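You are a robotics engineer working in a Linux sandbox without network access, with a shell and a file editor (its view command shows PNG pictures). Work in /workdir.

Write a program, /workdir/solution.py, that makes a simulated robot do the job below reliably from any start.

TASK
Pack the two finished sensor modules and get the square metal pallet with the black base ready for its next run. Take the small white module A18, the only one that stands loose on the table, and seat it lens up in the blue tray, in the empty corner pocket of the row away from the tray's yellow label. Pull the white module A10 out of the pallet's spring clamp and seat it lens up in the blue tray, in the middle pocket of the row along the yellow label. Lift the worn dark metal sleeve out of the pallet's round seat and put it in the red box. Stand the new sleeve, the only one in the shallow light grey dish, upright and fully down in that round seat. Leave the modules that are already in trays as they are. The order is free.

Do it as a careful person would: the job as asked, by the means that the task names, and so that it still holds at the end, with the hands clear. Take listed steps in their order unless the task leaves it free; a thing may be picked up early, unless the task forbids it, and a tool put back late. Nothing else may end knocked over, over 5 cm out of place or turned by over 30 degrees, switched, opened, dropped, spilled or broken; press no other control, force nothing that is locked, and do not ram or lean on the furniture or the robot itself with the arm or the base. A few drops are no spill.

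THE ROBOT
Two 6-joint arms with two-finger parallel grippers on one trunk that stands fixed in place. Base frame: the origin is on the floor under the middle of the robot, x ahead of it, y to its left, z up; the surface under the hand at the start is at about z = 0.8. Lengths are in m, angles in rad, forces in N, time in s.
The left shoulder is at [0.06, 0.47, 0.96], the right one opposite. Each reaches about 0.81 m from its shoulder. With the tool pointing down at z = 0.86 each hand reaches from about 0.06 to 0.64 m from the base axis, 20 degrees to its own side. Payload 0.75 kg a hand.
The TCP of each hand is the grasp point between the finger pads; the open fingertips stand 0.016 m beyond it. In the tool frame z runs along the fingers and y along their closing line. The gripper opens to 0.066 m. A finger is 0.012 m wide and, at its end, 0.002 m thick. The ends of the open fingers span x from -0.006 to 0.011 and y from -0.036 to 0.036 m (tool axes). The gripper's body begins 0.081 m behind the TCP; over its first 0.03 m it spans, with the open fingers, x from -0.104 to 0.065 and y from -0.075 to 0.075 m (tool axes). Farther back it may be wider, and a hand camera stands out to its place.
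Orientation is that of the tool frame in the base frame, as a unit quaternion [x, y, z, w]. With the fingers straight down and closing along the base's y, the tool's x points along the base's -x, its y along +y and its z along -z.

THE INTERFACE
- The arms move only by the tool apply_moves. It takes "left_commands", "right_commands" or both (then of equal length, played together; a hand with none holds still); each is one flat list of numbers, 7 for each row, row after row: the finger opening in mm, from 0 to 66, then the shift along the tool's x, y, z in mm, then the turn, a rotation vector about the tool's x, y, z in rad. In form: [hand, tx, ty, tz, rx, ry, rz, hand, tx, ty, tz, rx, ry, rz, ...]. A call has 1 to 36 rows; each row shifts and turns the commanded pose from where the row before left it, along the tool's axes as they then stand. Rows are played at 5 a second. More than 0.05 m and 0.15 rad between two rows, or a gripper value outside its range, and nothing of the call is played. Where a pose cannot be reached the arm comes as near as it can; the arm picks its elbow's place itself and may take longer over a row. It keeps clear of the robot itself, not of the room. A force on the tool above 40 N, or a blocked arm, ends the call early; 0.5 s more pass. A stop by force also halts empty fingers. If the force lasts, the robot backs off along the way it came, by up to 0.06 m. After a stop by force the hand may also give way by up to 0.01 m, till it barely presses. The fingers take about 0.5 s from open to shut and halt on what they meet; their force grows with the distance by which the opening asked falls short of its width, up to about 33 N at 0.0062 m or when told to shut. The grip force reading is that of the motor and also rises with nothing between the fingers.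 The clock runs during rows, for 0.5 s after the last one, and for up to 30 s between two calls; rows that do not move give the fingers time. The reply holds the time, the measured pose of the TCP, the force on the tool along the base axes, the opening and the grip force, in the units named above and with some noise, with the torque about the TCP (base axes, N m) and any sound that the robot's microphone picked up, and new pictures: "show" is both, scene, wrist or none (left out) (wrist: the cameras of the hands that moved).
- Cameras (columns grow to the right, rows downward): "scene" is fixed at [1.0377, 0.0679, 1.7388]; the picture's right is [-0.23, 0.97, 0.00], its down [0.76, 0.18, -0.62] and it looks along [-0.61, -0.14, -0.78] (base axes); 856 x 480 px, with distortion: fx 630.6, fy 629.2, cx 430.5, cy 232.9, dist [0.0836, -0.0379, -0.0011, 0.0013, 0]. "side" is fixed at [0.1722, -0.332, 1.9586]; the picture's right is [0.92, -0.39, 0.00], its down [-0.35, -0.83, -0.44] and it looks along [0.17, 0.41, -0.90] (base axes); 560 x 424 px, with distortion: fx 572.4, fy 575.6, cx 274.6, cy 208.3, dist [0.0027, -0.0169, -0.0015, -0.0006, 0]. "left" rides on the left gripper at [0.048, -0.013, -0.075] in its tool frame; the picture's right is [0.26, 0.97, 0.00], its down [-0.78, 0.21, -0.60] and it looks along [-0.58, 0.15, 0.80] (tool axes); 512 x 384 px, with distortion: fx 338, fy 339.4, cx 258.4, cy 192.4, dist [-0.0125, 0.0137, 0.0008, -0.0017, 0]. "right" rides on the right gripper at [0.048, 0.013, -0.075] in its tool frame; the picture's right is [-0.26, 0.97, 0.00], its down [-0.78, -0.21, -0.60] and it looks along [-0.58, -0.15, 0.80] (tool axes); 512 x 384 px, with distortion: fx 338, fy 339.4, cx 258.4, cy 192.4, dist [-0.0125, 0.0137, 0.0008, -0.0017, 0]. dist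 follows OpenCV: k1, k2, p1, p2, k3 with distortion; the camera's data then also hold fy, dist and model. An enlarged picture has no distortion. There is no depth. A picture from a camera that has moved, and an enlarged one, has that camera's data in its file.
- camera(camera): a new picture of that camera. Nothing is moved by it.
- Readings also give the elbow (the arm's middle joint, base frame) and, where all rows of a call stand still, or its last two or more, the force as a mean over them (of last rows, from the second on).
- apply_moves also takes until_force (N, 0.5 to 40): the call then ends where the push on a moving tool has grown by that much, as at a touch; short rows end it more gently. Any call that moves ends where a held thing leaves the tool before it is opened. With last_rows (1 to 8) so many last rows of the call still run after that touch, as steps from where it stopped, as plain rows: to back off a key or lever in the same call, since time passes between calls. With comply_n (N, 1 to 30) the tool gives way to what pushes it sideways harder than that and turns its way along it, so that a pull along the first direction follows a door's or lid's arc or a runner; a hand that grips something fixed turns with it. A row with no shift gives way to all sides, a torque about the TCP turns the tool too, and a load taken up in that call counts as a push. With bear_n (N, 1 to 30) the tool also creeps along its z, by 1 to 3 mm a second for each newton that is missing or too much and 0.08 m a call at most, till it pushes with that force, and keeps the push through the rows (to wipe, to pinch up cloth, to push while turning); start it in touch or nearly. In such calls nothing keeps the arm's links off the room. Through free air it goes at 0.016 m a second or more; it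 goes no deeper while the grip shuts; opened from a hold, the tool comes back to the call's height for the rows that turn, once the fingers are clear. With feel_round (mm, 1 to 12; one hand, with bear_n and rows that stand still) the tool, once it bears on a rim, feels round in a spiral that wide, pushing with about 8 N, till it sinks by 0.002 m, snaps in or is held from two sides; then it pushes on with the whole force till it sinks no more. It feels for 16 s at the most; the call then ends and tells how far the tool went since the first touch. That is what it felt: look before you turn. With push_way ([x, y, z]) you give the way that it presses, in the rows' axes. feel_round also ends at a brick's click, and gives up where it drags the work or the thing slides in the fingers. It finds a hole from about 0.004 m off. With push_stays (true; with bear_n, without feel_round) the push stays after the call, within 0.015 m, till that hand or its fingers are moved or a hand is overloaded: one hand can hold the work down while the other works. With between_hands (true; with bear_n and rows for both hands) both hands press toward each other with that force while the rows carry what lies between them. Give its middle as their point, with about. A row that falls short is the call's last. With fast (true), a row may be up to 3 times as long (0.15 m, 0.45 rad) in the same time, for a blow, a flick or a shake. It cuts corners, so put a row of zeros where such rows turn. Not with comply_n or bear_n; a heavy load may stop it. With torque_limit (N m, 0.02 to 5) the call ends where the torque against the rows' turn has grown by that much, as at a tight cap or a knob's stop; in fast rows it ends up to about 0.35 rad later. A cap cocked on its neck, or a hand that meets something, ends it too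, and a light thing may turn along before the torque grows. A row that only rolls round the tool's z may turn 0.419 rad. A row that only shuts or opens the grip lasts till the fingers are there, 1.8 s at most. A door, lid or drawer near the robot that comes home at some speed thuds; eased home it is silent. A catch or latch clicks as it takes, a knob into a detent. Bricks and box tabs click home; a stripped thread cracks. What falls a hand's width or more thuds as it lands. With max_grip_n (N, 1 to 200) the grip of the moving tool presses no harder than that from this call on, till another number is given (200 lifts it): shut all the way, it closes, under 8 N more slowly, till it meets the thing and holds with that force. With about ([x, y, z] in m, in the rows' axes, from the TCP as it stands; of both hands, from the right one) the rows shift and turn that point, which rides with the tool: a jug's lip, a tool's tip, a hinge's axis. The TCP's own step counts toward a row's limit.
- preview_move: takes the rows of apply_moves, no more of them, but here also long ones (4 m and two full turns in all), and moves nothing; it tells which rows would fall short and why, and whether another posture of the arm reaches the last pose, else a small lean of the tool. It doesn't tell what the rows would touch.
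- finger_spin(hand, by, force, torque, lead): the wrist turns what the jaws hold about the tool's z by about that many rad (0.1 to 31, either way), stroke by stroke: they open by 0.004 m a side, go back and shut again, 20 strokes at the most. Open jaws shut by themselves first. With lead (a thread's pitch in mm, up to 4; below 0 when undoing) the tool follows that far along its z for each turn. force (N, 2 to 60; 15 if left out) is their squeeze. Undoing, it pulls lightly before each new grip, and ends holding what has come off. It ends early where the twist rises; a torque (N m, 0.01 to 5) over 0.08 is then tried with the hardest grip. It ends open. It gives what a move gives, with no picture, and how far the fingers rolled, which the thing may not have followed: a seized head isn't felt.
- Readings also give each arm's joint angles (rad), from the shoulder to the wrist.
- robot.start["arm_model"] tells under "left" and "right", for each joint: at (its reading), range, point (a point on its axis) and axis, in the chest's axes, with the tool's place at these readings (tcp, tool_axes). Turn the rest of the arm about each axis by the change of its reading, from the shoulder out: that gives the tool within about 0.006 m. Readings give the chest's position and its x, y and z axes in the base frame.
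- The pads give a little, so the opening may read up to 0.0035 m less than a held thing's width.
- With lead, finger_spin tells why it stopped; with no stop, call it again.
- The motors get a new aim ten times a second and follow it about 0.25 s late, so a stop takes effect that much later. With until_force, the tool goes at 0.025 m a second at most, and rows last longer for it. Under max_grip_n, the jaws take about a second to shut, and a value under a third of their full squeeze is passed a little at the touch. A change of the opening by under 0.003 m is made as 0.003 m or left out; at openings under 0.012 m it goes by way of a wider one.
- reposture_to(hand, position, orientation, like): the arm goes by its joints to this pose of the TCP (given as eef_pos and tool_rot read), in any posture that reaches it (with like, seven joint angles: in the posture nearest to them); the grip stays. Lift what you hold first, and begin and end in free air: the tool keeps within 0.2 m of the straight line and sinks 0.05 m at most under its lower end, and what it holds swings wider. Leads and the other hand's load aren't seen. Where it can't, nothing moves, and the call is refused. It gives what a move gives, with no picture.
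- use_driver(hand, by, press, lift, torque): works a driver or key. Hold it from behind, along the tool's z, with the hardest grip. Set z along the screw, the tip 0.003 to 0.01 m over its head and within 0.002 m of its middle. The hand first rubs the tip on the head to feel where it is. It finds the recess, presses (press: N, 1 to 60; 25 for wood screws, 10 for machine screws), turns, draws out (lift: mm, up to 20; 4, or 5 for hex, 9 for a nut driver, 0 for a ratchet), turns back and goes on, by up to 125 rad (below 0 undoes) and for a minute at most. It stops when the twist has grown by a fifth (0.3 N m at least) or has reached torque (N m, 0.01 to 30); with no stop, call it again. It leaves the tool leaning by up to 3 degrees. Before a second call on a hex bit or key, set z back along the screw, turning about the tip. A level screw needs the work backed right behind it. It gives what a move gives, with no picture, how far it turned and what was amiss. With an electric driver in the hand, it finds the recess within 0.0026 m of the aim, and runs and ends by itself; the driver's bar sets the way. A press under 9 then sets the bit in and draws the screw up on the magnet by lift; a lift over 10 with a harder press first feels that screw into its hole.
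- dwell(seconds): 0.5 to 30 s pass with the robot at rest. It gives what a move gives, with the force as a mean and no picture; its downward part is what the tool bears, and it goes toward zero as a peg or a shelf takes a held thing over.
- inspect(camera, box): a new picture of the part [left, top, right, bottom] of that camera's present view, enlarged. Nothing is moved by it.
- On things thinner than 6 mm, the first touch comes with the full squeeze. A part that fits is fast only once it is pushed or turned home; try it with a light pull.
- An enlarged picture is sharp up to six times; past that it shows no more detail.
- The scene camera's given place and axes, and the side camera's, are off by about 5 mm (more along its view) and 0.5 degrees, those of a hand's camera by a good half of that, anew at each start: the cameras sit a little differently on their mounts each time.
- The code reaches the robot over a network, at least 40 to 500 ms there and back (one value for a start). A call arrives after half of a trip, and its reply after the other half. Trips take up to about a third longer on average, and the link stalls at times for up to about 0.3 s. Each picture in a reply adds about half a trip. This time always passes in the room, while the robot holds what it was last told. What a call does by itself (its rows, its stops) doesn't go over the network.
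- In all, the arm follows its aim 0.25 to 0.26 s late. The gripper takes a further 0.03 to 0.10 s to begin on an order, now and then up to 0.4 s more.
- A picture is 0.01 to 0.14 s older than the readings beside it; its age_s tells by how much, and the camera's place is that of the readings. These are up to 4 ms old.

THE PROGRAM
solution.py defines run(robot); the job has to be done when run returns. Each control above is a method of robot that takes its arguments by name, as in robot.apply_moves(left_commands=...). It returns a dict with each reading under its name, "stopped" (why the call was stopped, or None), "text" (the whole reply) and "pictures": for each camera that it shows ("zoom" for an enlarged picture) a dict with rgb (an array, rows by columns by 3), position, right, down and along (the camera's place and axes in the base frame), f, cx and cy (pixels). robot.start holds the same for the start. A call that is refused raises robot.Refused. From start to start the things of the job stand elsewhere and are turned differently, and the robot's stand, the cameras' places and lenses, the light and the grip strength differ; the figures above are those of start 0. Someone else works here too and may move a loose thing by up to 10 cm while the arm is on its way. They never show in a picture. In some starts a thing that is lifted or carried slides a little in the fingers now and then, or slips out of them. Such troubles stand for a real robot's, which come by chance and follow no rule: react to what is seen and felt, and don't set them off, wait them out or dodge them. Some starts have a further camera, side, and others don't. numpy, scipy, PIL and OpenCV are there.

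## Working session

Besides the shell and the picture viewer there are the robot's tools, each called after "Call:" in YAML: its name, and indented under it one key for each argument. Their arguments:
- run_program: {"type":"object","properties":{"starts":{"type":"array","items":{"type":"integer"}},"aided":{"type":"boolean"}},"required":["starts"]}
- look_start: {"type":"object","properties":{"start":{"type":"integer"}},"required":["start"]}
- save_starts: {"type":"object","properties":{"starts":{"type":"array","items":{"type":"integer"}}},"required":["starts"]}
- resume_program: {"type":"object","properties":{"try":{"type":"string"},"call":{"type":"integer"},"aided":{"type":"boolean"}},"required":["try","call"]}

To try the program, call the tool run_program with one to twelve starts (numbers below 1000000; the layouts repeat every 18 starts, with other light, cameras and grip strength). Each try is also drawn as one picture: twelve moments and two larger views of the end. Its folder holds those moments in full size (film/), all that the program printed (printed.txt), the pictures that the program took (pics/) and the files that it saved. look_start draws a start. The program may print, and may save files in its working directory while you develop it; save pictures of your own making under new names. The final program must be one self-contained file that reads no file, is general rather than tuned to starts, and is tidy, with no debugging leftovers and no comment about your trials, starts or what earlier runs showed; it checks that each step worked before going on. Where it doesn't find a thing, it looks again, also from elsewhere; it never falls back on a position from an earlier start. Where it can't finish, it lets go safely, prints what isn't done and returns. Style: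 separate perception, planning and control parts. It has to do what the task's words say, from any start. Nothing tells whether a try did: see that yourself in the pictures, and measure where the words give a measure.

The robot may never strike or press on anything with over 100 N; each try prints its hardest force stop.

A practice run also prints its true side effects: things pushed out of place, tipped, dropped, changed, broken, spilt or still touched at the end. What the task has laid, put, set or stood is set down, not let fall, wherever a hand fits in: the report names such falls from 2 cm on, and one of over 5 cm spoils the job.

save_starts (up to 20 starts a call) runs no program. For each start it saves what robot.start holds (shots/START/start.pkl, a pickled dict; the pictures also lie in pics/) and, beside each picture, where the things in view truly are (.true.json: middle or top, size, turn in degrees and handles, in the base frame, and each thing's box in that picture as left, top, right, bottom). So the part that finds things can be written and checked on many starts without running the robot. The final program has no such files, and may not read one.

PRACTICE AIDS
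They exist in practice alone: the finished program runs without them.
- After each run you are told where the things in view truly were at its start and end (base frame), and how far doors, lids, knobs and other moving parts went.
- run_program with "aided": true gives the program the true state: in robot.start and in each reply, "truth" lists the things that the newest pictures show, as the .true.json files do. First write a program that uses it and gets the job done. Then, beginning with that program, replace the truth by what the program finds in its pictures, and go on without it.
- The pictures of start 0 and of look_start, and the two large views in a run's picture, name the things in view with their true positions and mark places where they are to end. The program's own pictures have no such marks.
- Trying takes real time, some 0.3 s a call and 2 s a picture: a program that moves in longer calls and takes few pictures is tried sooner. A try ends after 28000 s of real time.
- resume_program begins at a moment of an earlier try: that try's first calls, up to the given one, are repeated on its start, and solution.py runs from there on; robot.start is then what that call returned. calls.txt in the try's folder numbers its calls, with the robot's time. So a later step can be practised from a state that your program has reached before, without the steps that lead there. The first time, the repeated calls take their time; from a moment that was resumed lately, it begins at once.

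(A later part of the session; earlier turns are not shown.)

Call:
run_program:
  starts: [103,104,105,106,107,108,109,110,111,112,113,114]
  aided: true

```text
start 103: the program ran to its end; ended at 287 s after 80 calls; force stops 0; side effects: none; picture: runs/026_start103/film.png
truly, at the start (base frame, m): sensor module middle [0.427, -0.081, 0.814], turned 25.0 degrees; blue module tray back right pocket top [0.351, -0.174, 0.805], turned -90.0 degrees; sensor module middle [0.284, 0.076, 0.872], turned -90.0 degrees; blue module tray front middle pocket top [0.297, -0.12, 0.805], turned -90.0 degrees; worn lens sleeve middle [0.335, 0.092, 0.858], turned -90.0 degrees; red reject box middle [0.347, 0.353, 0.817], turned -57.0 degrees; lens sleeve middle [0.509, 0.135, 0.815], turned -90.0 degrees; round pallet seat top [0.335, 0.092, 0.847], turned -90.0 degrees; sensor module middle [0.351, -0.066, 0.819], turned -90.0 degrees; blue module tray middle [0.324, -0.12, 0.807], turned -90.0 degrees; nest jaw middle [0.294, 0.045, 0.852], slid to 0.0004 (shut 0.0, open 0.006); workpiece pallet middle [0.314, 0.08, 0.835], turned -90.0 degrees; sleeve dish middle [0.509, 0.135, 0.808], turned -86.0 degrees; sensor module middle [0.565, -0.317, 0.819], turned -89.0 degrees; sensor module middle [0.512, -0.373, 0.819], turned -89.0 degrees; pressure knob middle [0.585, 0.32, 0.866], turned to 0.0 degrees (shut -90.0, open 45.0)
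truly, at the end (base frame, m): sensor module middle [0.347, -0.175, 0.819], turned 90.0 degrees; blue module tray back right pocket top [0.347, -0.174, 0.805], turned -90.0 degrees; sensor module middle [0.294, -0.12, 0.819], turned 90.0 degrees; blue module tray front middle pocket top [0.294, -0.12, 0.805], turned -90.0 degrees; worn lens sleeve middle [0.344, 0.352, 0.815], turned -84.0 degrees; red reject box middle [0.347, 0.353, 0.817], turned -57.0 degrees; lens sleeve middle [0.334, 0.092, 0.858], turned -87.0 degrees; round pallet seat top [0.335, 0.092, 0.847], turned -90.0 degrees; sensor module middle [0.512, -0.373, 0.819], turned -89.0 degrees; sensor module middle [0.511, -0.319, 0.819], turned -89.0 degrees; sensor module middle [0.513, -0.427, 0.819], turned -89.0 degrees; blue module tray middle [0.321, -0.12, 0.807], turned -90.0 degrees; workpiece pallet middle [0.314, 0.08, 0.835], turned -90.0 degrees; air valve lever middle [0.585, 0.421, 0.865], turned to 0.0 degrees (shut 0.0, open 90.0); pressure knob middle [0.585, 0.32, 0.866], turned to 0.0 degrees (shut -90.0, open 45.0); black module tray middle [0.539, -0.372, 0.807], turned -89.0 degrees
truly, parts that move: nest jaw slides from 0 (shut) to 6 (open) mm: 0.4 at the start, -0 to 0.7 on the way, -0 at the end; pressure knob turns from -90 (shut) to 45 (open) degrees: 0 at the start, 0 to 0 on the way, 0 at the end; air valve lever turns from 0 (shut) to 90 (open) degrees: 0 at the start, 0 to 0 on the way, 0 at the end; trim dial turns from -90 (shut) to 90 (open) degrees: 0 at the start, 0 to 0 on the way, 0 at the end; alcohol dispenser dish slides from 0 (shut) to 5 (open) mm: -0 at the start, -0 to -0 on the way, -0 at the end

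start 104: the program ran to its end; ended at 437 s after 112 calls; force stops 0; side effects: none; picture: runs/026_start104/film.png
truly, at the start (base frame, m): sensor module middle [0.564, 0.03, 0.814], turned 163.0 degrees; blue module tray back right pocket top [0.47, -0.174, 0.805], turned -90.0 degrees; sensor module middle [0.403, 0.076, 0.872], turned -90.0 degrees; blue module tray front middle pocket top [0.416, -0.12, 0.805], turned -90.0 degrees; worn lens sleeve middle [0.454, 0.092, 0.858], turned -90.0 degrees; red reject box middle [0.396, 0.267, 0.817], turned -92.0 degrees; lens sleeve middle [0.628, 0.135, 0.815], turned -90.0 degrees; round pallet seat top [0.454, 0.092, 0.847], turned -90.0 degrees; nest jaw middle [0.413, 0.045, 0.852], slid to 0.0004 (shut 0.0, open 0.006); blue module tray middle [0.443, -0.12, 0.807], turned -90.0 degrees; sensor module middle [0.47, -0.066, 0.819], turned -90.0 degrees; workpiece pallet middle [0.433, 0.08, 0.835], turned -90.0 degrees; pressure knob middle [0.585, 0.32, 0.866], turned to 0.0 degrees (shut -90.0, open 45.0); air valve lever middle [0.585, 0.421, 0.865], turned to 0.0 degrees (shut 0.0, open 90.0); sleeve dish middle [0.628, 0.135, 0.808], turned -86.0 degrees; alcohol dispenser dish middle [0.565, 0.55, 0.863], slid to -0.0 (shut 0.0, open 0.005)
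truly, at the end (base frame, m): sensor module middle [0.469, -0.171, 0.819], turned 90.0 degrees; blue module tray back right pocket top [0.469, -0.171, 0.805], turned -90.0 degrees; sensor module middle [0.415, -0.118, 0.819], turned -90.0 degrees; blue module tray front middle pocket top [0.415, -0.117, 0.805], turned -90.0 degrees; worn lens sleeve middle [0.393, 0.266, 0.815], turned -123.0 degrees; red reject box middle [0.396, 0.267, 0.817], turned -92.0 degrees; lens sleeve middle [0.454, 0.091, 0.858], turned -75.0 degrees; round pallet seat top [0.454, 0.092, 0.847], turned -90.0 degrees; air valve lever middle [0.585, 0.421, 0.865], turned to 0.0 degrees (shut 0.0, open 90.0); pressure knob middle [0.585, 0.32, 0.866], turned to 0.0 degrees (shut -90.0, open 45.0); trim dial middle [0.55, -0.518, 0.849], turned to 0.0 degrees (shut -90.0, open 90.0); alcohol dispenser dish middle [0.565, 0.55, 0.863], slid to -0.0 (shut 0.0, open 0.005); store button middle [0.542, -0.572, 0.843], slid to -0.0 (shut 0.0, open 0.003); blue module tray middle [0.442, -0.117, 0.807], turned -90.0 degrees; workpiece pallet middle [0.433, 0.08, 0.835], turned -90.0 degrees; nest jaw middle [0.413, 0.045, 0.852], slid to -0.0 (shut 0.0, open 0.006)
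truly, parts that move: nest jaw slides from 0 (shut) to 6 (open) mm: 0.4 at the start, -0 to 0.5 on the way, -0 at the end; pressure knob turns from -90 (shut) to 45 (open) degrees: 0 at the start, 0 to 0 on the way, 0 at the end; air valve lever turns from 0 (shut) to 90 (open) degrees: 0 at the start, 0 to 0 on the way, 0 at the end; alcohol dispenser dish slides from 0 (shut) to 5 (open) mm: -0 at the start, -0 to -0 on the way, -0 at the end; trim dial turns from -90 (shut) to 90 (open) degrees: 0 at the start, 0 to 0 on the way, 0 at the end; store button slides from 0 (shut) to 3 (open) mm: -0 at the start, -0 to -0 on the way, -0 at the end
A18 is not where it was

start 105: the program ran to its end; ended at 422 s after 108 calls; force stops 0; side effects: none; picture: runs/026_start105/film.png
truly, at the start (base frame, m): sensor module middle [0.642, -0.106, 0.814], turned 128.0 degrees; blue module tray back right pocket top [0.444, -0.324, 0.805], turned -90.0 degrees; sensor module middle [0.377, -0.074, 0.872], turned -90.0 degrees; blue module tray front middle pocket top [0.39, -0.27, 0.805], turned -90.0 degrees; worn lens sleeve middle [0.428, -0.058, 0.858], turned -90.0 degrees; red reject box middle [0.303, 0.13, 0.817], turned -139.0 degrees; lens sleeve middle [0.602, -0.015, 0.815], turned -90.0 degrees; round pallet seat top [0.428, -0.058, 0.847], turned -90.0 degrees; nest jaw middle [0.387, -0.105, 0.852], slid to 0.0004 (shut 0.0, open 0.006); workpiece pallet middle [0.407, -0.07, 0.835], turned -90.0 degrees; sensor module middle [0.444, -0.216, 0.819], turned -90.0 degrees; blue module tray middle [0.417, -0.27, 0.807], turned -90.0 degrees; pressure knob middle [0.585, 0.17, 0.866], turned to 0.0 degrees (shut -90.0, open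 45.0); sleeve dish middle [0.602, -0.015, 0.808], turned -86.0 degrees; air valve lever middle [0.585, 0.271, 0.865], turned to 0.0 degrees (shut 0.0, open 90.0)
truly, at the end (base frame, m): sensor module middle [0.446, -0.323, 0.819], turned 90.0 degrees; blue module tray back right pocket top [0.445, -0.324, 0.805], turned -90.0 degrees; sensor module middle [0.392, -0.269, 0.819], turned -90.0 degrees; blue module tray front middle pocket top [0.391, -0.27, 0.805], turned -90.0 degrees; worn lens sleeve middle [0.301, 0.129, 0.815], turned -83.0 degrees; red reject box middle [0.303, 0.13, 0.817], turned -139.0 degrees; lens sleeve middle [0.428, -0.058, 0.858], turned -16.0 degrees; round pallet seat top [0.428, -0.058, 0.847], turned -90.0 degrees; blue module tray middle [0.418, -0.27, 0.807], turned -90.0 degrees; sensor module middle [0.445, -0.216, 0.819], turned -90.0 degrees; nest jaw middle [0.387, -0.105, 0.852], slid to -0.0 (shut 0.0, open 0.006); alcohol dispenser dish middle [0.565, 0.4, 0.863], slid to -0.0 (shut 0.0, open 0.005); alcohol dispenser middle [0.565, 0.4, 0.827], turned -90.0 degrees; air valve lever middle [0.585, 0.271, 0.865], turned to 0.0 degrees (shut 0.0, open 90.0); foam cleaning sponge middle [0.56, 0.48, 0.813]; workpiece pallet middle [0.407, -0.07, 0.835], turned -90.0 degrees
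truly, parts that move: nest jaw slides from 0 (shut) to 6 (open) mm: 0.4 at the start, -0 to 0.6 on the way, -0 at the end; pressure knob turns from -90 (shut) to 45 (open) degrees: 0 at the start, 0 to 0 on the way, 0 at the end; air valve lever turns from 0 (shut) to 90 (open) degrees: 0 at the start, 0 to 0 on the way, 0 at the end; alcohol dispenser dish slides from 0 (shut) to 5 (open) mm: -0 at the start, -0 to -0 on the way, -0 at the end; pallet stopper slides from 0 (shut) to 12 (open) mm: -0 at the start, -0 to -0 on the way, -0 at the end
A18 is not where it was

start 106: the program ran to its end; ended at 305 s after 88 calls; force stops 0; side effects: none; picture: runs/026_start106/film.png
truly, at the start (base frame, m): sensor module middle [0.551, 0.007, 0.814], turned -52.0 degrees; blue module tray back right pocket top [0.476, -0.074, 0.805], turned -90.0 degrees; sensor module middle [0.409, 0.176, 0.872], turned -90.0 degrees; blue module tray front middle pocket top [0.422, -0.02, 0.805], turned -90.0 degrees; worn lens sleeve middle [0.46, 0.192, 0.858], turned -90.0 degrees; red reject box middle [0.374, 0.375, 0.817], turned 125.0 degrees; lens sleeve middle [0.634, 0.235, 0.815], turned -90.0 degrees; round pallet seat top [0.46, 0.192, 0.847], turned -90.0 degrees; blue module tray middle [0.449, -0.02, 0.807], turned -90.0 degrees; nest jaw middle [0.419, 0.145, 0.852], slid to 0.0004 (shut 0.0, open 0.006); sensor module middle [0.476, 0.034, 0.819], turned -90.0 degrees; workpiece pallet middle [0.439, 0.18, 0.835], turned -90.0 degrees; sensor module middle [0.636, -0.219, 0.819], turned -89.0 degrees; sleeve dish middle [0.634, 0.235, 0.808], turned -86.0 degrees; pressure knob middle [0.635, 0.42, 0.866], turned to 0.0 degrees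 (shut -90.0, open 45.0); sensor module middle [0.637, -0.273, 0.819], turned -89.0 degrees
truly, at the end (base frame, m): sensor module middle [0.477, -0.073, 0.819], turned -91.0 degrees; blue module tray back right pocket top [0.476, -0.074, 0.805], turned -90.0 degrees; sensor module middle [0.422, -0.02, 0.819], turned 89.0 degrees; blue module tray front middle pocket top [0.422, -0.02, 0.805], turned -90.0 degrees; worn lens sleeve middle [0.372, 0.373, 0.815], turned -85.0 degrees; red reject box middle [0.374, 0.375, 0.817], turned 125.0 degrees; lens sleeve middle [0.46, 0.192, 0.858], turned -104.0 degrees; round pallet seat top [0.46, 0.192, 0.847], turned -90.0 degrees; nest jaw middle [0.419, 0.145, 0.852], slid to -0.0 (shut 0.0, open 0.006); workpiece pallet middle [0.439, 0.18, 0.835], turned -90.0 degrees; trim dial middle [0.6, -0.418, 0.849], turned to 0.0 degrees (shut -90.0, open 90.0); store button middle [0.592, -0.472, 0.843], slid to -0.0 (shut 0.0, open 0.003); test button middle [0.592, -0.505, 0.843], slid to -0.0 (shut 0.0, open 0.003); pressure knob middle [0.635, 0.42, 0.866], turned to 0.0 degrees (shut -90.0, open 45.0)
truly, parts that move: nest jaw slides from 0 (shut) to 6 (open) mm: 0.4 at the start, -0 to 0.6 on the way, -0 at the end; pressure knob turns from -90 (shut) to 45 (open) degrees: 0 at the start, 0 to 0 on the way, 0 at the end; trim dial turns from -90 (shut) to 90 (open) degrees: 0 at the start, 0 to 0 on the way, 0 at the end; store button slides from 0 (shut) to 3 (open) mm: -0 at the start, -0 to -0 on the way, -0 at the end; test button slides from 0 (shut) to 3 (open) mm: -0 at the start, -0 to -0 on the way, -0 at the end; air valve lever turns from 0 (shut) to 90 (open) degrees: 0 at the start, 0 to 0 on the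 way, 0 at the end; alcohol dispenser dish slides from 0 (shut) to 5 (open) mm: -0 at the start, -0 to -0 on the way, -0 at the end

start 107: the program ran to its end; ended at 631 s after 162 calls; force stops 0; side effects: none; picture: runs/026_start107/film.png
truly, at the start (base frame, m): sensor module middle [0.602, -0.24, 0.814], turned -74.0 degrees; blue module tray back right pocket top [0.482, -0.224, 0.805], turned -90.0 degrees; sensor module middle [0.415, 0.026, 0.872], turned -90.0 degrees; blue module tray front middle pocket top [0.428, -0.17, 0.805], turned -90.0 degrees; worn lens sleeve middle [0.466, 0.042, 0.858], turned -90.0 degrees; red reject box middle [0.528, 0.284, 0.817], turned -178.0 degrees; lens sleeve middle [0.64, 0.085, 0.815], turned -90.0 degrees; round pallet seat top [0.466, 0.042, 0.847], turned -90.0 degrees; blue module tray middle [0.455, -0.17, 0.807], turned -90.0 degrees; nest jaw middle [0.425, -0.005, 0.852], slid to 0.0004 (shut 0.0, open 0.006); workpiece pallet middle [0.445, 0.03, 0.835], turned -90.0 degrees; sensor module middle [0.482, -0.116, 0.819], turned -90.0 degrees; sleeve dish middle [0.64, 0.085, 0.808], turned -86.0 degrees; sensor module middle [0.642, -0.369, 0.819], turned -89.0 degrees; pressure knob middle [0.685, 0.27, 0.866], turned to 0.0 degrees (shut -90.0, open 45.0); sensor module middle [0.643, -0.423, 0.819], turned -89.0 degrees
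truly, at the end (base frame, m): sensor module middle [0.485, -0.222, 0.819], turned -90.0 degrees; blue module tray back right pocket top [0.485, -0.223, 0.805], turned -90.0 degrees; sensor module middle [0.431, -0.168, 0.819], turned -90.0 degrees; blue module tray front middle pocket top [0.431, -0.169, 0.805], turned -90.0 degrees; worn lens sleeve middle [0.522, 0.282, 0.815], turned -72.0 degrees; red reject box middle [0.528, 0.284, 0.817], turned -178.0 degrees; lens sleeve middle [0.465, 0.042, 0.858], turned -37.0 degrees; round pallet seat top [0.466, 0.043, 0.847], turned -90.0 degrees; blue module tray middle [0.458, -0.169, 0.807], turned -90.0 degrees
truly, parts that move: nest jaw slides from 0 (shut) to 6 (open) mm: 0.4 at the start, -0 to 0.6 on the way, -0 at the end; pressure knob turns from -90 (shut) to 45 (open) degrees: 0 at the start, 0 to 0 on the way, 0 at the end; air valve lever turns from 0 (shut) to 90 (open) degrees: 0 at the start, 0 to 0 on the way, 0 at the end; alcohol dispenser dish slides from 0 (shut) to 5 (open) mm: -0 at the start, -0 to -0 on the way, -0 at the end; right spares door turns from 0 (shut) to 110 (open) degrees: 0 at the start, 0 to 0 on the way, 0 at the end
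the right hand is held back
the right hand is held back
new does not go down into its place

start 108: the program ran to its end; ended at 449 s after 112 calls; force stops 0; side effects: none; picture: runs/026_start108/film.png
truly, at the start (base frame, m): sensor module middle [0.564, -0.031, 0.814], turned 37.0 degrees; blue module tray back right pocket top [0.448, -0.124, 0.805], turned -90.0 degrees; sensor module middle [0.381, 0.126, 0.872], turned -90.0 degrees; blue module tray front middle pocket top [0.394, -0.07, 0.805], turned -90.0 degrees; worn lens sleeve middle [0.432, 0.142, 0.858], turned -90.0 degrees; red reject box middle [0.408, 0.353, 0.817], turned -44.0 degrees; lens sleeve middle [0.606, 0.185, 0.815], turned -90.0 degrees; round pallet seat top [0.432, 0.142, 0.847], turned -90.0 degrees; blue module tray middle [0.421, -0.07, 0.807], turned -90.0 degrees; nest jaw middle [0.391, 0.095, 0.852], slid to 0.0004 (shut 0.0, open 0.006); sensor module middle [0.448, -0.016, 0.819], turned -90.0 degrees; workpiece pallet middle [0.411, 0.13, 0.835], turned -90.0 degrees; sensor module middle [0.608, -0.269, 0.819], turned -89.0 degrees; pressure knob middle [0.585, 0.37, 0.866], turned to 0.0 degrees (shut -90.0, open 45.0); sleeve dish middle [0.606, 0.185, 0.808], turned -86.0 degrees; sensor module middle [0.609, -0.323, 0.819], turned -89.0 degrees
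truly, at the end (base frame, m): sensor module middle [0.444, -0.124, 0.819], turned 92.0 degrees; blue module tray back right pocket top [0.444, -0.124, 0.805], turned -91.0 degrees; sensor module middle [0.39, -0.069, 0.819], turned -91.0 degrees; blue module tray front middle pocket top [0.391, -0.069, 0.805], turned -91.0 degrees; worn lens sleeve middle [0.405, 0.352, 0.815], turned -73.0 degrees; red reject box middle [0.408, 0.353, 0.817], turned -44.0 degrees; lens sleeve middle [0.432, 0.142, 0.858], turned -75.0 degrees; round pallet seat top [0.432, 0.142, 0.847], turned -90.0 degrees; workpiece pallet middle [0.411, 0.13, 0.835], turned -90.0 degrees; trim dial middle [0.55, -0.468, 0.849], turned to 0.0 degrees (shut -90.0, open 90.0); nest jaw middle [0.391, 0.095, 0.852], slid to -0.0 (shut 0.0, open 0.006); pressure knob middle [0.585, 0.37, 0.866], turned to 0.0 degrees (shut -90.0, open 45.0); store button middle [0.542, -0.522, 0.843], slid to -0.0 (shut 0.0, open 0.003); air valve lever middle [0.585, 0.471, 0.865], turned to 0.0 degrees (shut 0.0, open 90.0)
truly, parts that move: nest jaw slides from 0 (shut) to 6 (open) mm: 0.4 at the start, -0 to 0.6 on the way, -0 at the end; pressure knob turns from -90 (shut) to 45 (open) degrees: 0 at the start, 0 to 0 on the way, 0 at the end; air valve lever turns from 0 (shut) to 90 (open) degrees: 0 at the start, 0 to 0 on the way, 0 at the end; trim dial turns from -90 (shut) to 90 (open) degrees: 0 at the start, 0 to 0 on the way, 0 at the end; store button slides from 0 (shut) to 3 (open) mm: -0 at the start, -0 to -0 on the way, -0 at the end; test button slides from 0 (shut) to 3 (open) mm: -0 at the start, -0 to -0 on the way, -0 at the end; alcohol dispenser dish slides from 0 (shut) to 5 (open)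 mm: -0 at the start, -0 to -0 on the way, -0 at the end

start 109: the program ran to its end; ended at 410 s after 124 calls; force stops 0; side effects: none; picture: runs/026_start109/film.png
truly, at the start (base frame, m): sensor module middle [0.602, 0.039, 0.814], turned -76.0 degrees; blue module tray back right pocket top [0.362, -0.124, 0.805], turned -90.0 degrees; sensor module middle [0.295, 0.126, 0.872], turned -90.0 degrees; blue module tray front middle pocket top [0.308, -0.07, 0.805], turned -90.0 degrees; worn lens sleeve middle [0.346, 0.142, 0.858], turned -90.0 degrees; red reject box middle [0.323, 0.372, 0.817], turned -167.0 degrees; lens sleeve middle [0.52, 0.185, 0.815], turned -90.0 degrees; round pallet seat top [0.346, 0.142, 0.847], turned -90.0 degrees; sensor module middle [0.362, -0.016, 0.819], turned -90.0 degrees; blue module tray middle [0.335, -0.07, 0.807], turned -90.0 degrees; nest jaw middle [0.305, 0.095, 0.852], slid to 0.0004 (shut 0.0, open 0.006); workpiece pallet middle [0.325, 0.13, 0.835], turned -90.0 degrees; sensor module middle [0.522, -0.269, 0.819], turned -89.0 degrees; sleeve dish middle [0.52, 0.185, 0.808], turned -86.0 degrees; sensor module middle [0.576, -0.267, 0.819], turned -89.0 degrees; sensor module middle [0.523, -0.323, 0.819], turned -89.0 degrees
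truly, at the end (base frame, m): sensor module middle [0.36, -0.122, 0.819], turned -90.0 degrees; blue module tray back right pocket top [0.36, -0.122, 0.805], turned -90.0 degrees; sensor module middle [0.307, -0.069, 0.819], turned -91.0 degrees; blue module tray front middle pocket top [0.307, -0.068, 0.805], turned -90.0 degrees; worn lens sleeve middle [0.32, 0.372, 0.815], turned -45.0 degrees; red reject box middle [0.323, 0.372, 0.817], turned -167.0 degrees; lens sleeve middle [0.345, 0.142, 0.858], turned -63.0 degrees; round pallet seat top [0.346, 0.142, 0.847], turned -90.0 degrees; workpiece pallet middle [0.325, 0.13, 0.835], turned -90.0 degrees; nest jaw middle [0.305, 0.095, 0.852], slid to -0.0 (shut 0.0, open 0.006); sensor module middle [0.524, -0.377, 0.819], turned -89.0 degrees; sensor module middle [0.523, -0.323, 0.819], turned -89.0 degrees; trim dial middle [0.55, -0.468, 0.849], turned to 0.0 degrees (shut -90.0, open 90.0); pressure knob middle [0.585, 0.37, 0.866], turned to 0.0 degrees (shut -90.0, open 45.0); sensor module middle [0.522, -0.269, 0.819], turned -89.0 degrees; air valve lever middle [0.585, 0.471, 0.865], turned to 0.0 degrees (shut 0.0, open 90.0)
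truly, parts that move: nest jaw slides from 0 (shut) to 6 (open) mm: 0.4 at the start, -0 to 0.6 on the way, -0 at the end; pressure knob turns from -90 (shut) to 45 (open) degrees: 0 at the start, 0 to 0 on the way, 0 at the end; air valve lever turns from 0 (shut) to 90 (open) degrees: 0 at the start, 0 to 0 on the way, 0 at the end; trim dial turns from -90 (shut) to 90 (open) degrees: 0 at the start, 0 to 0 on the way, 0 at the end; alcohol dispenser dish slides from 0 (shut) to 5 (open) mm: -0 at the start, -0 to -0 on the way, -0 at the end
the left hand does not settle

start 110: the program ran to its end; ended at 338 s after 95 calls; force stops 0; side effects: none; picture: runs/026_start110/film.png
truly, at the start (base frame, m): sensor module middle [0.517, -0.031, 0.814], turned 176.0 degrees; blue module tray back right pocket top [0.369, -0.124, 0.805], turned -90.0 degrees; sensor module middle [0.302, 0.126, 0.872], turned -90.0 degrees; blue module tray front middle pocket top [0.315, -0.07, 0.805], turned -90.0 degrees; worn lens sleeve middle [0.353, 0.142, 0.858], turned -90.0 degrees; red reject box middle [0.418, 0.42, 0.817], turned 123.0 degrees; lens sleeve middle [0.527, 0.185, 0.815], turned -90.0 degrees; round pallet seat top [0.353, 0.142, 0.847], turned -90.0 degrees; blue module tray middle [0.342, -0.07, 0.807], turned -90.0 degrees; sensor module middle [0.369, -0.016, 0.819], turned -90.0 degrees; nest jaw middle [0.312, 0.095, 0.852], slid to 0.0004 (shut 0.0, open 0.006); workpiece pallet middle [0.332, 0.13, 0.835], turned -90.0 degrees; sleeve dish middle [0.527, 0.185, 0.808], turned -86.0 degrees; sensor module middle [0.529, -0.269, 0.819], turned -89.0 degrees; pressure knob middle [0.585, 0.37, 0.866], turned to 0.0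 degrees (shut -90.0, open 45.0); sensor module middle [0.583, -0.267, 0.819], turned -89.0 degrees
truly, at the end (base frame, m): sensor module middle [0.37, -0.125, 0.819], turned -90.0 degrees; blue module tray back right pocket top [0.369, -0.124, 0.805], turned -90.0 degrees; sensor module middle [0.315, -0.07, 0.819], turned 90.0 degrees; blue module tray front middle pocket top [0.315, -0.07, 0.805], turned -90.0 degrees; worn lens sleeve middle [0.415, 0.419, 0.815], turned -82.0 degrees; red reject box middle [0.418, 0.42, 0.817], turned 123.0 degrees; lens sleeve middle [0.352, 0.142, 0.858], turned -95.0 degrees; round pallet seat top [0.353, 0.142, 0.847], turned -90.0 degrees; workpiece pallet middle [0.332, 0.13, 0.835], turned -90.0 degrees; nest jaw middle [0.312, 0.095, 0.852], slid to -0.0 (shut 0.0, open 0.006); trim dial middle [0.55, -0.468, 0.849], turned to 0.0 degrees (shut -90.0, open 90.0); sensor module middle [0.531, -0.377, 0.819], turned -89.0 degrees; sensor module middle [0.53, -0.323, 0.819], turned -89.0 degrees; pressure knob middle [0.585, 0.37, 0.866], turned to 0.0 degrees (shut -90.0, open 45.0); sensor module middle [0.529, -0.269, 0.819], turned -89.0 degrees; store button middle [0.542, -0.522, 0.843], slid to -0.0 (shut 0.0, open 0.003)
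truly, parts that move: nest jaw slides from 0 (shut) to 6 (open) mm: 0.4 at the start, -0 to 0.5 on the way, -0 at the end; pressure knob turns from -90 (shut) to 45 (open) degrees: 0 at the start, 0 to 0 on the way, 0 at the end; trim dial turns from -90 (shut) to 90 (open) degrees: 0 at the start, 0 to 0 on the way, 0 at the end; air valve lever turns from 0 (shut) to 90 (open) degrees: 0 at the start, 0 to 0 on the way, 0 at the end; store button slides from 0 (shut) to 3 (open) mm: -0 at the start, -0 to -0 on the way, -0 at the end; alcohol dispenser dish slides from 0 (shut) to 5 (open) mm: -0 at the start, -0 to -0 on the way, -0 at the end

start 111: the program ran to its end; ended at 357 s after 99 calls; force stops 0; side effects: none; picture: runs/026_start111/film.png
truly, at the start (base frame, m): sensor module middle [0.484, -0.002, 0.814], turned 19.0 degrees; blue module tray back right pocket top [0.327, -0.124, 0.805], turned -90.0 degrees; sensor module middle [0.26, 0.126, 0.872], turned -90.0 degrees; blue module tray front middle pocket top [0.273, -0.07, 0.805], turned -90.0 degrees; worn lens sleeve middle [0.311, 0.142, 0.858], turned -90.0 degrees; red reject box middle [0.317, 0.416, 0.817], turned 7.0 degrees; lens sleeve middle [0.485, 0.185, 0.815], turned -90.0 degrees; round pallet seat top [0.311, 0.142, 0.847], turned -90.0 degrees; sensor module middle [0.327, -0.016, 0.819], turned -90.0 degrees; blue module tray middle [0.3, -0.07, 0.807], turned -90.0 degrees; nest jaw middle [0.27, 0.095, 0.852], slid to 0.0004 (shut 0.0, open 0.006); workpiece pallet middle [0.29, 0.13, 0.835], turned -90.0 degrees; pressure knob middle [0.535, 0.37, 0.866], turned to 0.0 degrees (shut -90.0, open 45.0); sleeve dish middle [0.485, 0.185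, 0.808], turned -86.0 degrees; sensor module middle [0.487, -0.269, 0.819], turned -89.0 degrees; sensor module middle [0.541, -0.267, 0.819], turned -89.0 degrees
truly, at the end (base frame, m): sensor module middle [0.326, -0.124, 0.819], turned -90.0 degrees; blue module tray back right pocket top [0.327, -0.124, 0.805], turned -90.0 degrees; sensor module middle [0.273, -0.071, 0.819], turned -90.0 degrees; blue module tray front middle pocket top [0.273, -0.07, 0.805], turned -90.0 degrees; worn lens sleeve middle [0.313, 0.415, 0.815], turned -41.0 degrees; red reject box middle [0.317, 0.416, 0.817], turned 7.0 degrees; lens sleeve middle [0.31, 0.142, 0.858], turned -67.0 degrees; round pallet seat top [0.311, 0.142, 0.847], turned -90.0 degrees; pressure knob middle [0.535, 0.37, 0.866], turned to 0.0 degrees (shut -90.0, open 45.0); trim dial middle [0.5, -0.468, 0.849], turned to 0.0 degrees (shut -90.0, open 90.0); workpiece pallet middle [0.29, 0.13, 0.835], turned -90.0 degrees; sensor module middle [0.489, -0.377, 0.819], turned -89.0 degrees; air valve lever middle [0.535, 0.471, 0.865], turned to 0.0 degrees (shut 0.0, open 90.0); sensor module middle [0.488, -0.323, 0.819], turned -89.0 degrees; store button middle [0.492, -0.522, 0.843], slid to -0.0 (shut 0.0, open 0.003); nest jaw middle [0.27, 0.095, 0.852], slid to -0.0 (shut 0.0, open 0.006)
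truly, parts that move: nest jaw slides from 0 (shut) to 6 (open) mm: 0.4 at the start, -0 to 0.6 on the way, -0 at the end; pressure knob turns from -90 (shut) to 45 (open) degrees: 0 at the start, 0 to 0 on the way, 0 at the end; trim dial turns from -90 (shut) to 90 (open) degrees: 0 at the start, 0 to 0 on the way, 0 at the end; air valve lever turns from 0 (shut) to 90 (open) degrees: 0 at the start, 0 to 0 on the way, 0 at the end; store button slides from 0 (shut) to 3 (open) mm: -0 at the start, -0 to -0 on the way, -0 at the end

start 112: the program ran to its end; ended at 362 s after 104 calls; force stops 0; side effects: none; picture: runs/026_start112/film.png
truly, at the start (base frame, m): sensor module middle [0.45, 0.037, 0.814], turned -74.0 degrees; blue module tray back right pocket top [0.363, -0.124, 0.805], turned -90.0 degrees; sensor module middle [0.296, 0.126, 0.872], turned -90.0 degrees; blue module tray front middle pocket top [0.309, -0.07, 0.805], turned -90.0 degrees; worn lens sleeve middle [0.347, 0.142, 0.858], turned -90.0 degrees; red reject box middle [0.334, 0.365, 0.817], turned -112.0 degrees; lens sleeve middle [0.521, 0.185, 0.815], turned -90.0 degrees; round pallet seat top [0.347, 0.142, 0.847], turned -90.0 degrees; sensor module middle [0.363, -0.016, 0.819], turned -90.0 degrees; nest jaw middle [0.306, 0.095, 0.852], slid to 0.0004 (shut 0.0, open 0.006); blue module tray middle [0.336, -0.07, 0.807], turned -90.0 degrees; workpiece pallet middle [0.326, 0.13, 0.835], turned -90.0 degrees; sleeve dish middle [0.521, 0.185, 0.808], turned -86.0 degrees; pressure knob middle [0.585, 0.37, 0.866], turned to 0.0 degrees (shut -90.0, open 45.0); sensor module middle [0.523, -0.269, 0.819], turned -89.0 degrees; hex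 key middle [0.626, 0.17, 0.802], turned -78.0 degrees
truly, at the end (base frame, m): sensor module middle [0.359, -0.127, 0.819], turned -90.0 degrees; blue module tray back right pocket top [0.359, -0.127, 0.805], turned -91.0 degrees; sensor module middle [0.305, -0.072, 0.819], turned -91.0 degrees; blue module tray front middle pocket top [0.305, -0.073, 0.805], turned -91.0 degrees; worn lens sleeve middle [0.331, 0.364, 0.815], turned -6.0 degrees; red reject box middle [0.334, 0.365, 0.817], turned -112.0 degrees; lens sleeve middle [0.346, 0.142, 0.858], turned -104.0 degrees; round pallet seat top [0.347, 0.142, 0.847], turned -90.0 degrees; workpiece pallet middle [0.326, 0.13, 0.835], turned -90.0 degrees; nest jaw middle [0.306, 0.095, 0.852], slid to -0.0 (shut 0.0, open 0.006); sensor module middle [0.525, -0.377, 0.819], turned -89.0 degrees; trim dial middle [0.55, -0.468, 0.849], turned to 0.0 degrees (shut -90.0, open 90.0); sensor module middle [0.524, -0.323, 0.819], turned -89.0 degrees; pressure knob middle [0.585, 0.37, 0.866], turned to 0.0 degrees (shut -90.0, open 45.0); sensor module middle [0.523, -0.269, 0.819], turned -89.0 degrees; air valve lever middle [0.585, 0.471, 0.865], turned to 0.0 degrees (shut 0.0, open 90.0)
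truly, parts that move: nest jaw slides from 0 (shut) to 6 (open) mm: 0.4 at the start, -0 to 0.6 on the way, -0 at the end; pressure knob turns from -90 (shut) to 45 (open) degrees: 0 at the start, 0 to 0 on the way, 0 at the end; air valve lever turns from 0 (shut) to 90 (open) degrees: 0 at the start, 0 to 0 on the way, 0 at the end; trim dial turns from -90 (shut) to 90 (open) degrees: 0 at the start, 0 to 0 on the way, 0 at the end; alcohol dispenser dish slides from 0 (shut) to 5 (open) mm: -0 at the start, -0 to -0 on the way, -0 at the end; store button slides from 0 (shut) to 3 (open) mm: -0 at the start, -0 to -0 on the way, -0 at the end

start 113: the program ran to its end; ended at 483 s after 135 calls; force stops 0; side effects: none; picture: runs/026_start113/film.png
truly, at the start (base frame, m): sensor module middle [0.575, 0.077, 0.814], turned 3.0 degrees; blue module tray back right pocket top [0.425, -0.124, 0.805], turned -90.0 degrees; sensor module middle [0.358, 0.126, 0.872], turned -90.0 degrees; blue module tray front middle pocket top [0.371, -0.07, 0.805], turned -90.0 degrees; worn lens sleeve middle [0.409, 0.142, 0.858], turned -90.0 degrees; red reject box middle [0.312, 0.339, 0.817], turned -100.0 degrees; lens sleeve middle [0.583, 0.185, 0.815], turned -90.0 degrees; round pallet seat top [0.409, 0.142, 0.847], turned -90.0 degrees; nest jaw middle [0.368, 0.095, 0.852], slid to 0.0004 (shut 0.0, open 0.006); workpiece pallet middle [0.388, 0.13, 0.835], turned -90.0 degrees; blue module tray middle [0.398, -0.07, 0.807], turned -90.0 degrees; sensor module middle [0.425, -0.016, 0.819], turned -90.0 degrees; pressure knob middle [0.535, 0.37, 0.866], turned to 0.0 degrees (shut -90.0, open 45.0); sleeve dish middle [0.583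, 0.185, 0.808], turned -86.0 degrees; air valve lever middle [0.535, 0.471, 0.865], turned to 0.0 degrees (shut 0.0, open 90.0)
truly, at the end (base frame, m): sensor module middle [0.425, -0.123, 0.819], turned 91.0 degrees; blue module tray back right pocket top [0.425, -0.124, 0.805], turned -90.0 degrees; sensor module middle [0.37, -0.069, 0.819], turned -90.0 degrees; blue module tray front middle pocket top [0.371, -0.07, 0.805], turned -90.0 degrees; worn lens sleeve middle [0.309, 0.339, 0.815], turned -106.0 degrees; red reject box middle [0.312, 0.339, 0.817], turned -100.0 degrees; lens sleeve middle [0.408, 0.141, 0.858], turned -79.0 degrees; round pallet seat top [0.409, 0.142, 0.847], turned -90.0 degrees; trim dial middle [0.5, -0.468, 0.849], turned to 0.0 degrees (shut -90.0, open 90.0); pressure knob middle [0.535, 0.37, 0.866], turned to 0.0 degrees (shut -90.0, open 45.0); air valve lever middle [0.535, 0.471, 0.865], turned to 0.0 degrees (shut 0.0, open 90.0); store button middle [0.492, -0.522, 0.843], slid to -0.0 (shut 0.0, open 0.003); workpiece pallet middle [0.388, 0.13, 0.835], turned -90.0 degrees; nest jaw middle [0.368, 0.095, 0.852], slid to -0.0 (shut 0.0, open 0.006); test button middle [0.492, -0.555, 0.843], slid to -0.0 (shut 0.0, open 0.003); alcohol dispenser dish middle [0.515, 0.6, 0.863], slid to -0.0 (shut 0.0, open 0.005)
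truly, parts that move: nest jaw slides from 0 (shut) to 6 (open) mm: 0.4 at the start, -0 to 0.6 on the way, -0 at the end; pressure knob turns from -90 (shut) to 45 (open) degrees: 0 at the start, 0 to 0 on the way, 0 at the end; air valve lever turns from 0 (shut) to 90 (open) degrees: 0 at the start, 0 to 0 on the way, 0 at the end; alcohol dispenser dish slides from 0 (shut) to 5 (open) mm: -0 at the start, -0 to -0 on the way, -0 at the end; trim dial turns from -90 (shut) to 90 (open) degrees: 0 at the start, 0 to 0 on the way, 0 at the end; store button slides from 0 (shut) to 3 (open) mm: -0 at the start, -0 to -0 on the way, -0 at the end; test button slides from 0 (shut) to 3 (open) mm: -0 at the start, -0 to -0 on the way, -0 at the end; pallet stopper slides from 0 (shut) to 12 (open) mm: -0 at the start, -0 to -0 on the way, -0 at the end
A18 is not where it was

start 114: the program ran to its end; ended at 396 s after 110 calls; force stops 0; side effects: none; picture: runs/026_start114/film.png
truly, at the start (base frame, m): sensor module middle [0.493, -0.086, 0.814], turned 79.0 degrees; blue module tray back right pocket top [0.348, -0.074, 0.805], turned -90.0 degrees; sensor module middle [0.281, 0.176, 0.872], turned -90.0 degrees; blue module tray front middle pocket top [0.294, -0.02, 0.805], turned -90.0 degrees; worn lens sleeve middle [0.332, 0.192, 0.858], turned -90.0 degrees; red reject box middle [0.363, 0.466, 0.817], turned 84.0 degrees; lens sleeve middle [0.506, 0.235, 0.815], turned -90.0 degrees; round pallet seat top [0.332, 0.192, 0.847], turned -90.0 degrees; sensor module middle [0.348, 0.034, 0.819], turned -90.0 degrees; blue module tray middle [0.321, -0.02, 0.807], turned -90.0 degrees; nest jaw middle [0.291, 0.145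, 0.852], slid to 0.0004 (shut 0.0, open 0.006); workpiece pallet middle [0.311, 0.18, 0.835], turned -90.0 degrees; sensor module middle [0.508, -0.219, 0.819], turned -88.0 degrees; sensor module middle [0.562, -0.217, 0.819], turned -88.0 degrees; pressure knob middle [0.585, 0.42, 0.866], turned to 0.0 degrees (shut -90.0, open 45.0); sleeve dish middle [0.506, 0.235, 0.808], turned -86.0 degrees
truly, at the end (base frame, m): sensor module middle [0.349, -0.077, 0.819], turned 89.0 degrees; blue module tray back right pocket top [0.348, -0.078, 0.805], turned -91.0 degrees; sensor module middle [0.295, -0.024, 0.819], turned -91.0 degrees; blue module tray front middle pocket top [0.295, -0.023, 0.805], turned -91.0 degrees; worn lens sleeve middle [0.36, 0.464, 0.815], turned 24.0 degrees; red reject box middle [0.363, 0.466, 0.817], turned 84.0 degrees; lens sleeve middle [0.332, 0.192, 0.858], turned -89.0 degrees; round pallet seat top [0.332, 0.192, 0.847], turned -90.0 degrees; workpiece pallet middle [0.311, 0.18, 0.835], turned -90.0 degrees; nest jaw middle [0.291, 0.145, 0.852], slid to -0.0 (shut 0.0, open 0.006); sensor module middle [0.51, -0.327, 0.819], turned -88.0 degrees; trim dial middle [0.55, -0.418, 0.849], turned to 0.0 degrees (shut -90.0, open 90.0); store button middle [0.542, -0.472, 0.843], slid to -0.0 (shut 0.0, open 0.003); sensor module middle [0.509, -0.273, 0.819], turned -88.0 degrees; pressure knob middle [0.585, 0.42, 0.866], turned to 0.0 degrees (shut -90.0, open 45.0); test button middle [0.542, -0.505, 0.843], slid to -0.0 (shut 0.0, open 0.003)
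truly, parts that move: nest jaw slides from 0 (shut) to 6 (open) mm: 0.4 at the start, -0 to 0.6 on the way, -0 at the end; pressure knob turns from -90 (shut) to 45 (open) degrees: 0 at the start, 0 to 0 on the way, 0 at the end; trim dial turns from -90 (shut) to 90 (open) degrees: 0 at the start, 0 to 0 on the way, 0 at the end; store button slides from 0 (shut) to 3 (open) mm: -0 at the start, -0 to -0 on the way, -0 at the end; test button slides from 0 (shut) to 3 (open) mm: -0 at the start, -0 to -0 on the way, -0 at the end; air valve lever turns from 0 (shut) to 90 (open) degrees: 0 at the start, 0 to 0 on the way, 0 at the end; alcohol dispenser dish slides from 0 (shut) to 5 (open) mm: -0 at the start, -0 to -0 on the way, -0 at the end
```

```bash
cd /workdir; ls; wc src/*; cat build.sh; cat dev/sm.sh dev/lg.sh
```

```text
build.sh
dev
pics
runs
shots
solution.py
src
start0
tab.py
v
   137    514   4038 src/p1_geometry.py
   104    643   4775 src/p2_shape.py
   221   1569  10961 src/p3a_models.py
    66    426   2985 src/p3b_kinematics.py
   393   2506  20555 src/p4_perception.py
   328   1740  15157 src/p5_world.py
   452   2931  23526 src/p6_planning.py
   282   1738  14899 src/p7_control.py
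   367   1690  16623 src/p8_job.py
  2350  13757 113519 total
#!/bin/sh
# ./build.sh -> final solution.py ; ./build.sh dev [faults] -> with logging hooks
cd /workdir
if [ "$1" = dev ]; then cat src/p*.py dev/hooks.py > solution.py; else cat src/p*.py > solution.py; fi
if [ -n "$2" ]; then echo "_FAULT = '$2'.split()" >> solution.py; cat dev/faults.py >> solution.py; fi
python3 -c "import ast;ast.parse(open('solution.py').read())"
#!/bin/sh
# dev/sm.sh RUN [pattern]: summary of all starts of a run
for d in /workdir/runs/$1_start*; do echo "== ${d##*/} $(tail -1 $d/log.txt)"; grep -E "${2:-TRUTH|SLID|PRINT|TEXT|Error|Trouble}" $d/log.txt | sed -E 's/ +/ /g; s/\[ /[/g; s/ \]/]/g; s/-0\.( |\])/0\1/g; s/\.( |\])/\1/g' | cut -c1-${3:-130} | uniq -f1 | head -${4:-14}; done
#!/bin/sh
# dev/lg.sh RUN from to [pattern]
awk -v a=$2 -v b=$3 '/^\[/{n=substr($1,2)+0; if(n>=a&&n<=b)print}' /workdir/runs/$1/log.txt | grep -E "${4:-.}" | sed -E 's/ +/ /g; s/\[ /[/g; s/ \]/]/g; s/-0\.( |\])/0\1/g; s/\.( |\])/\1/g' | cut -c1-230
```

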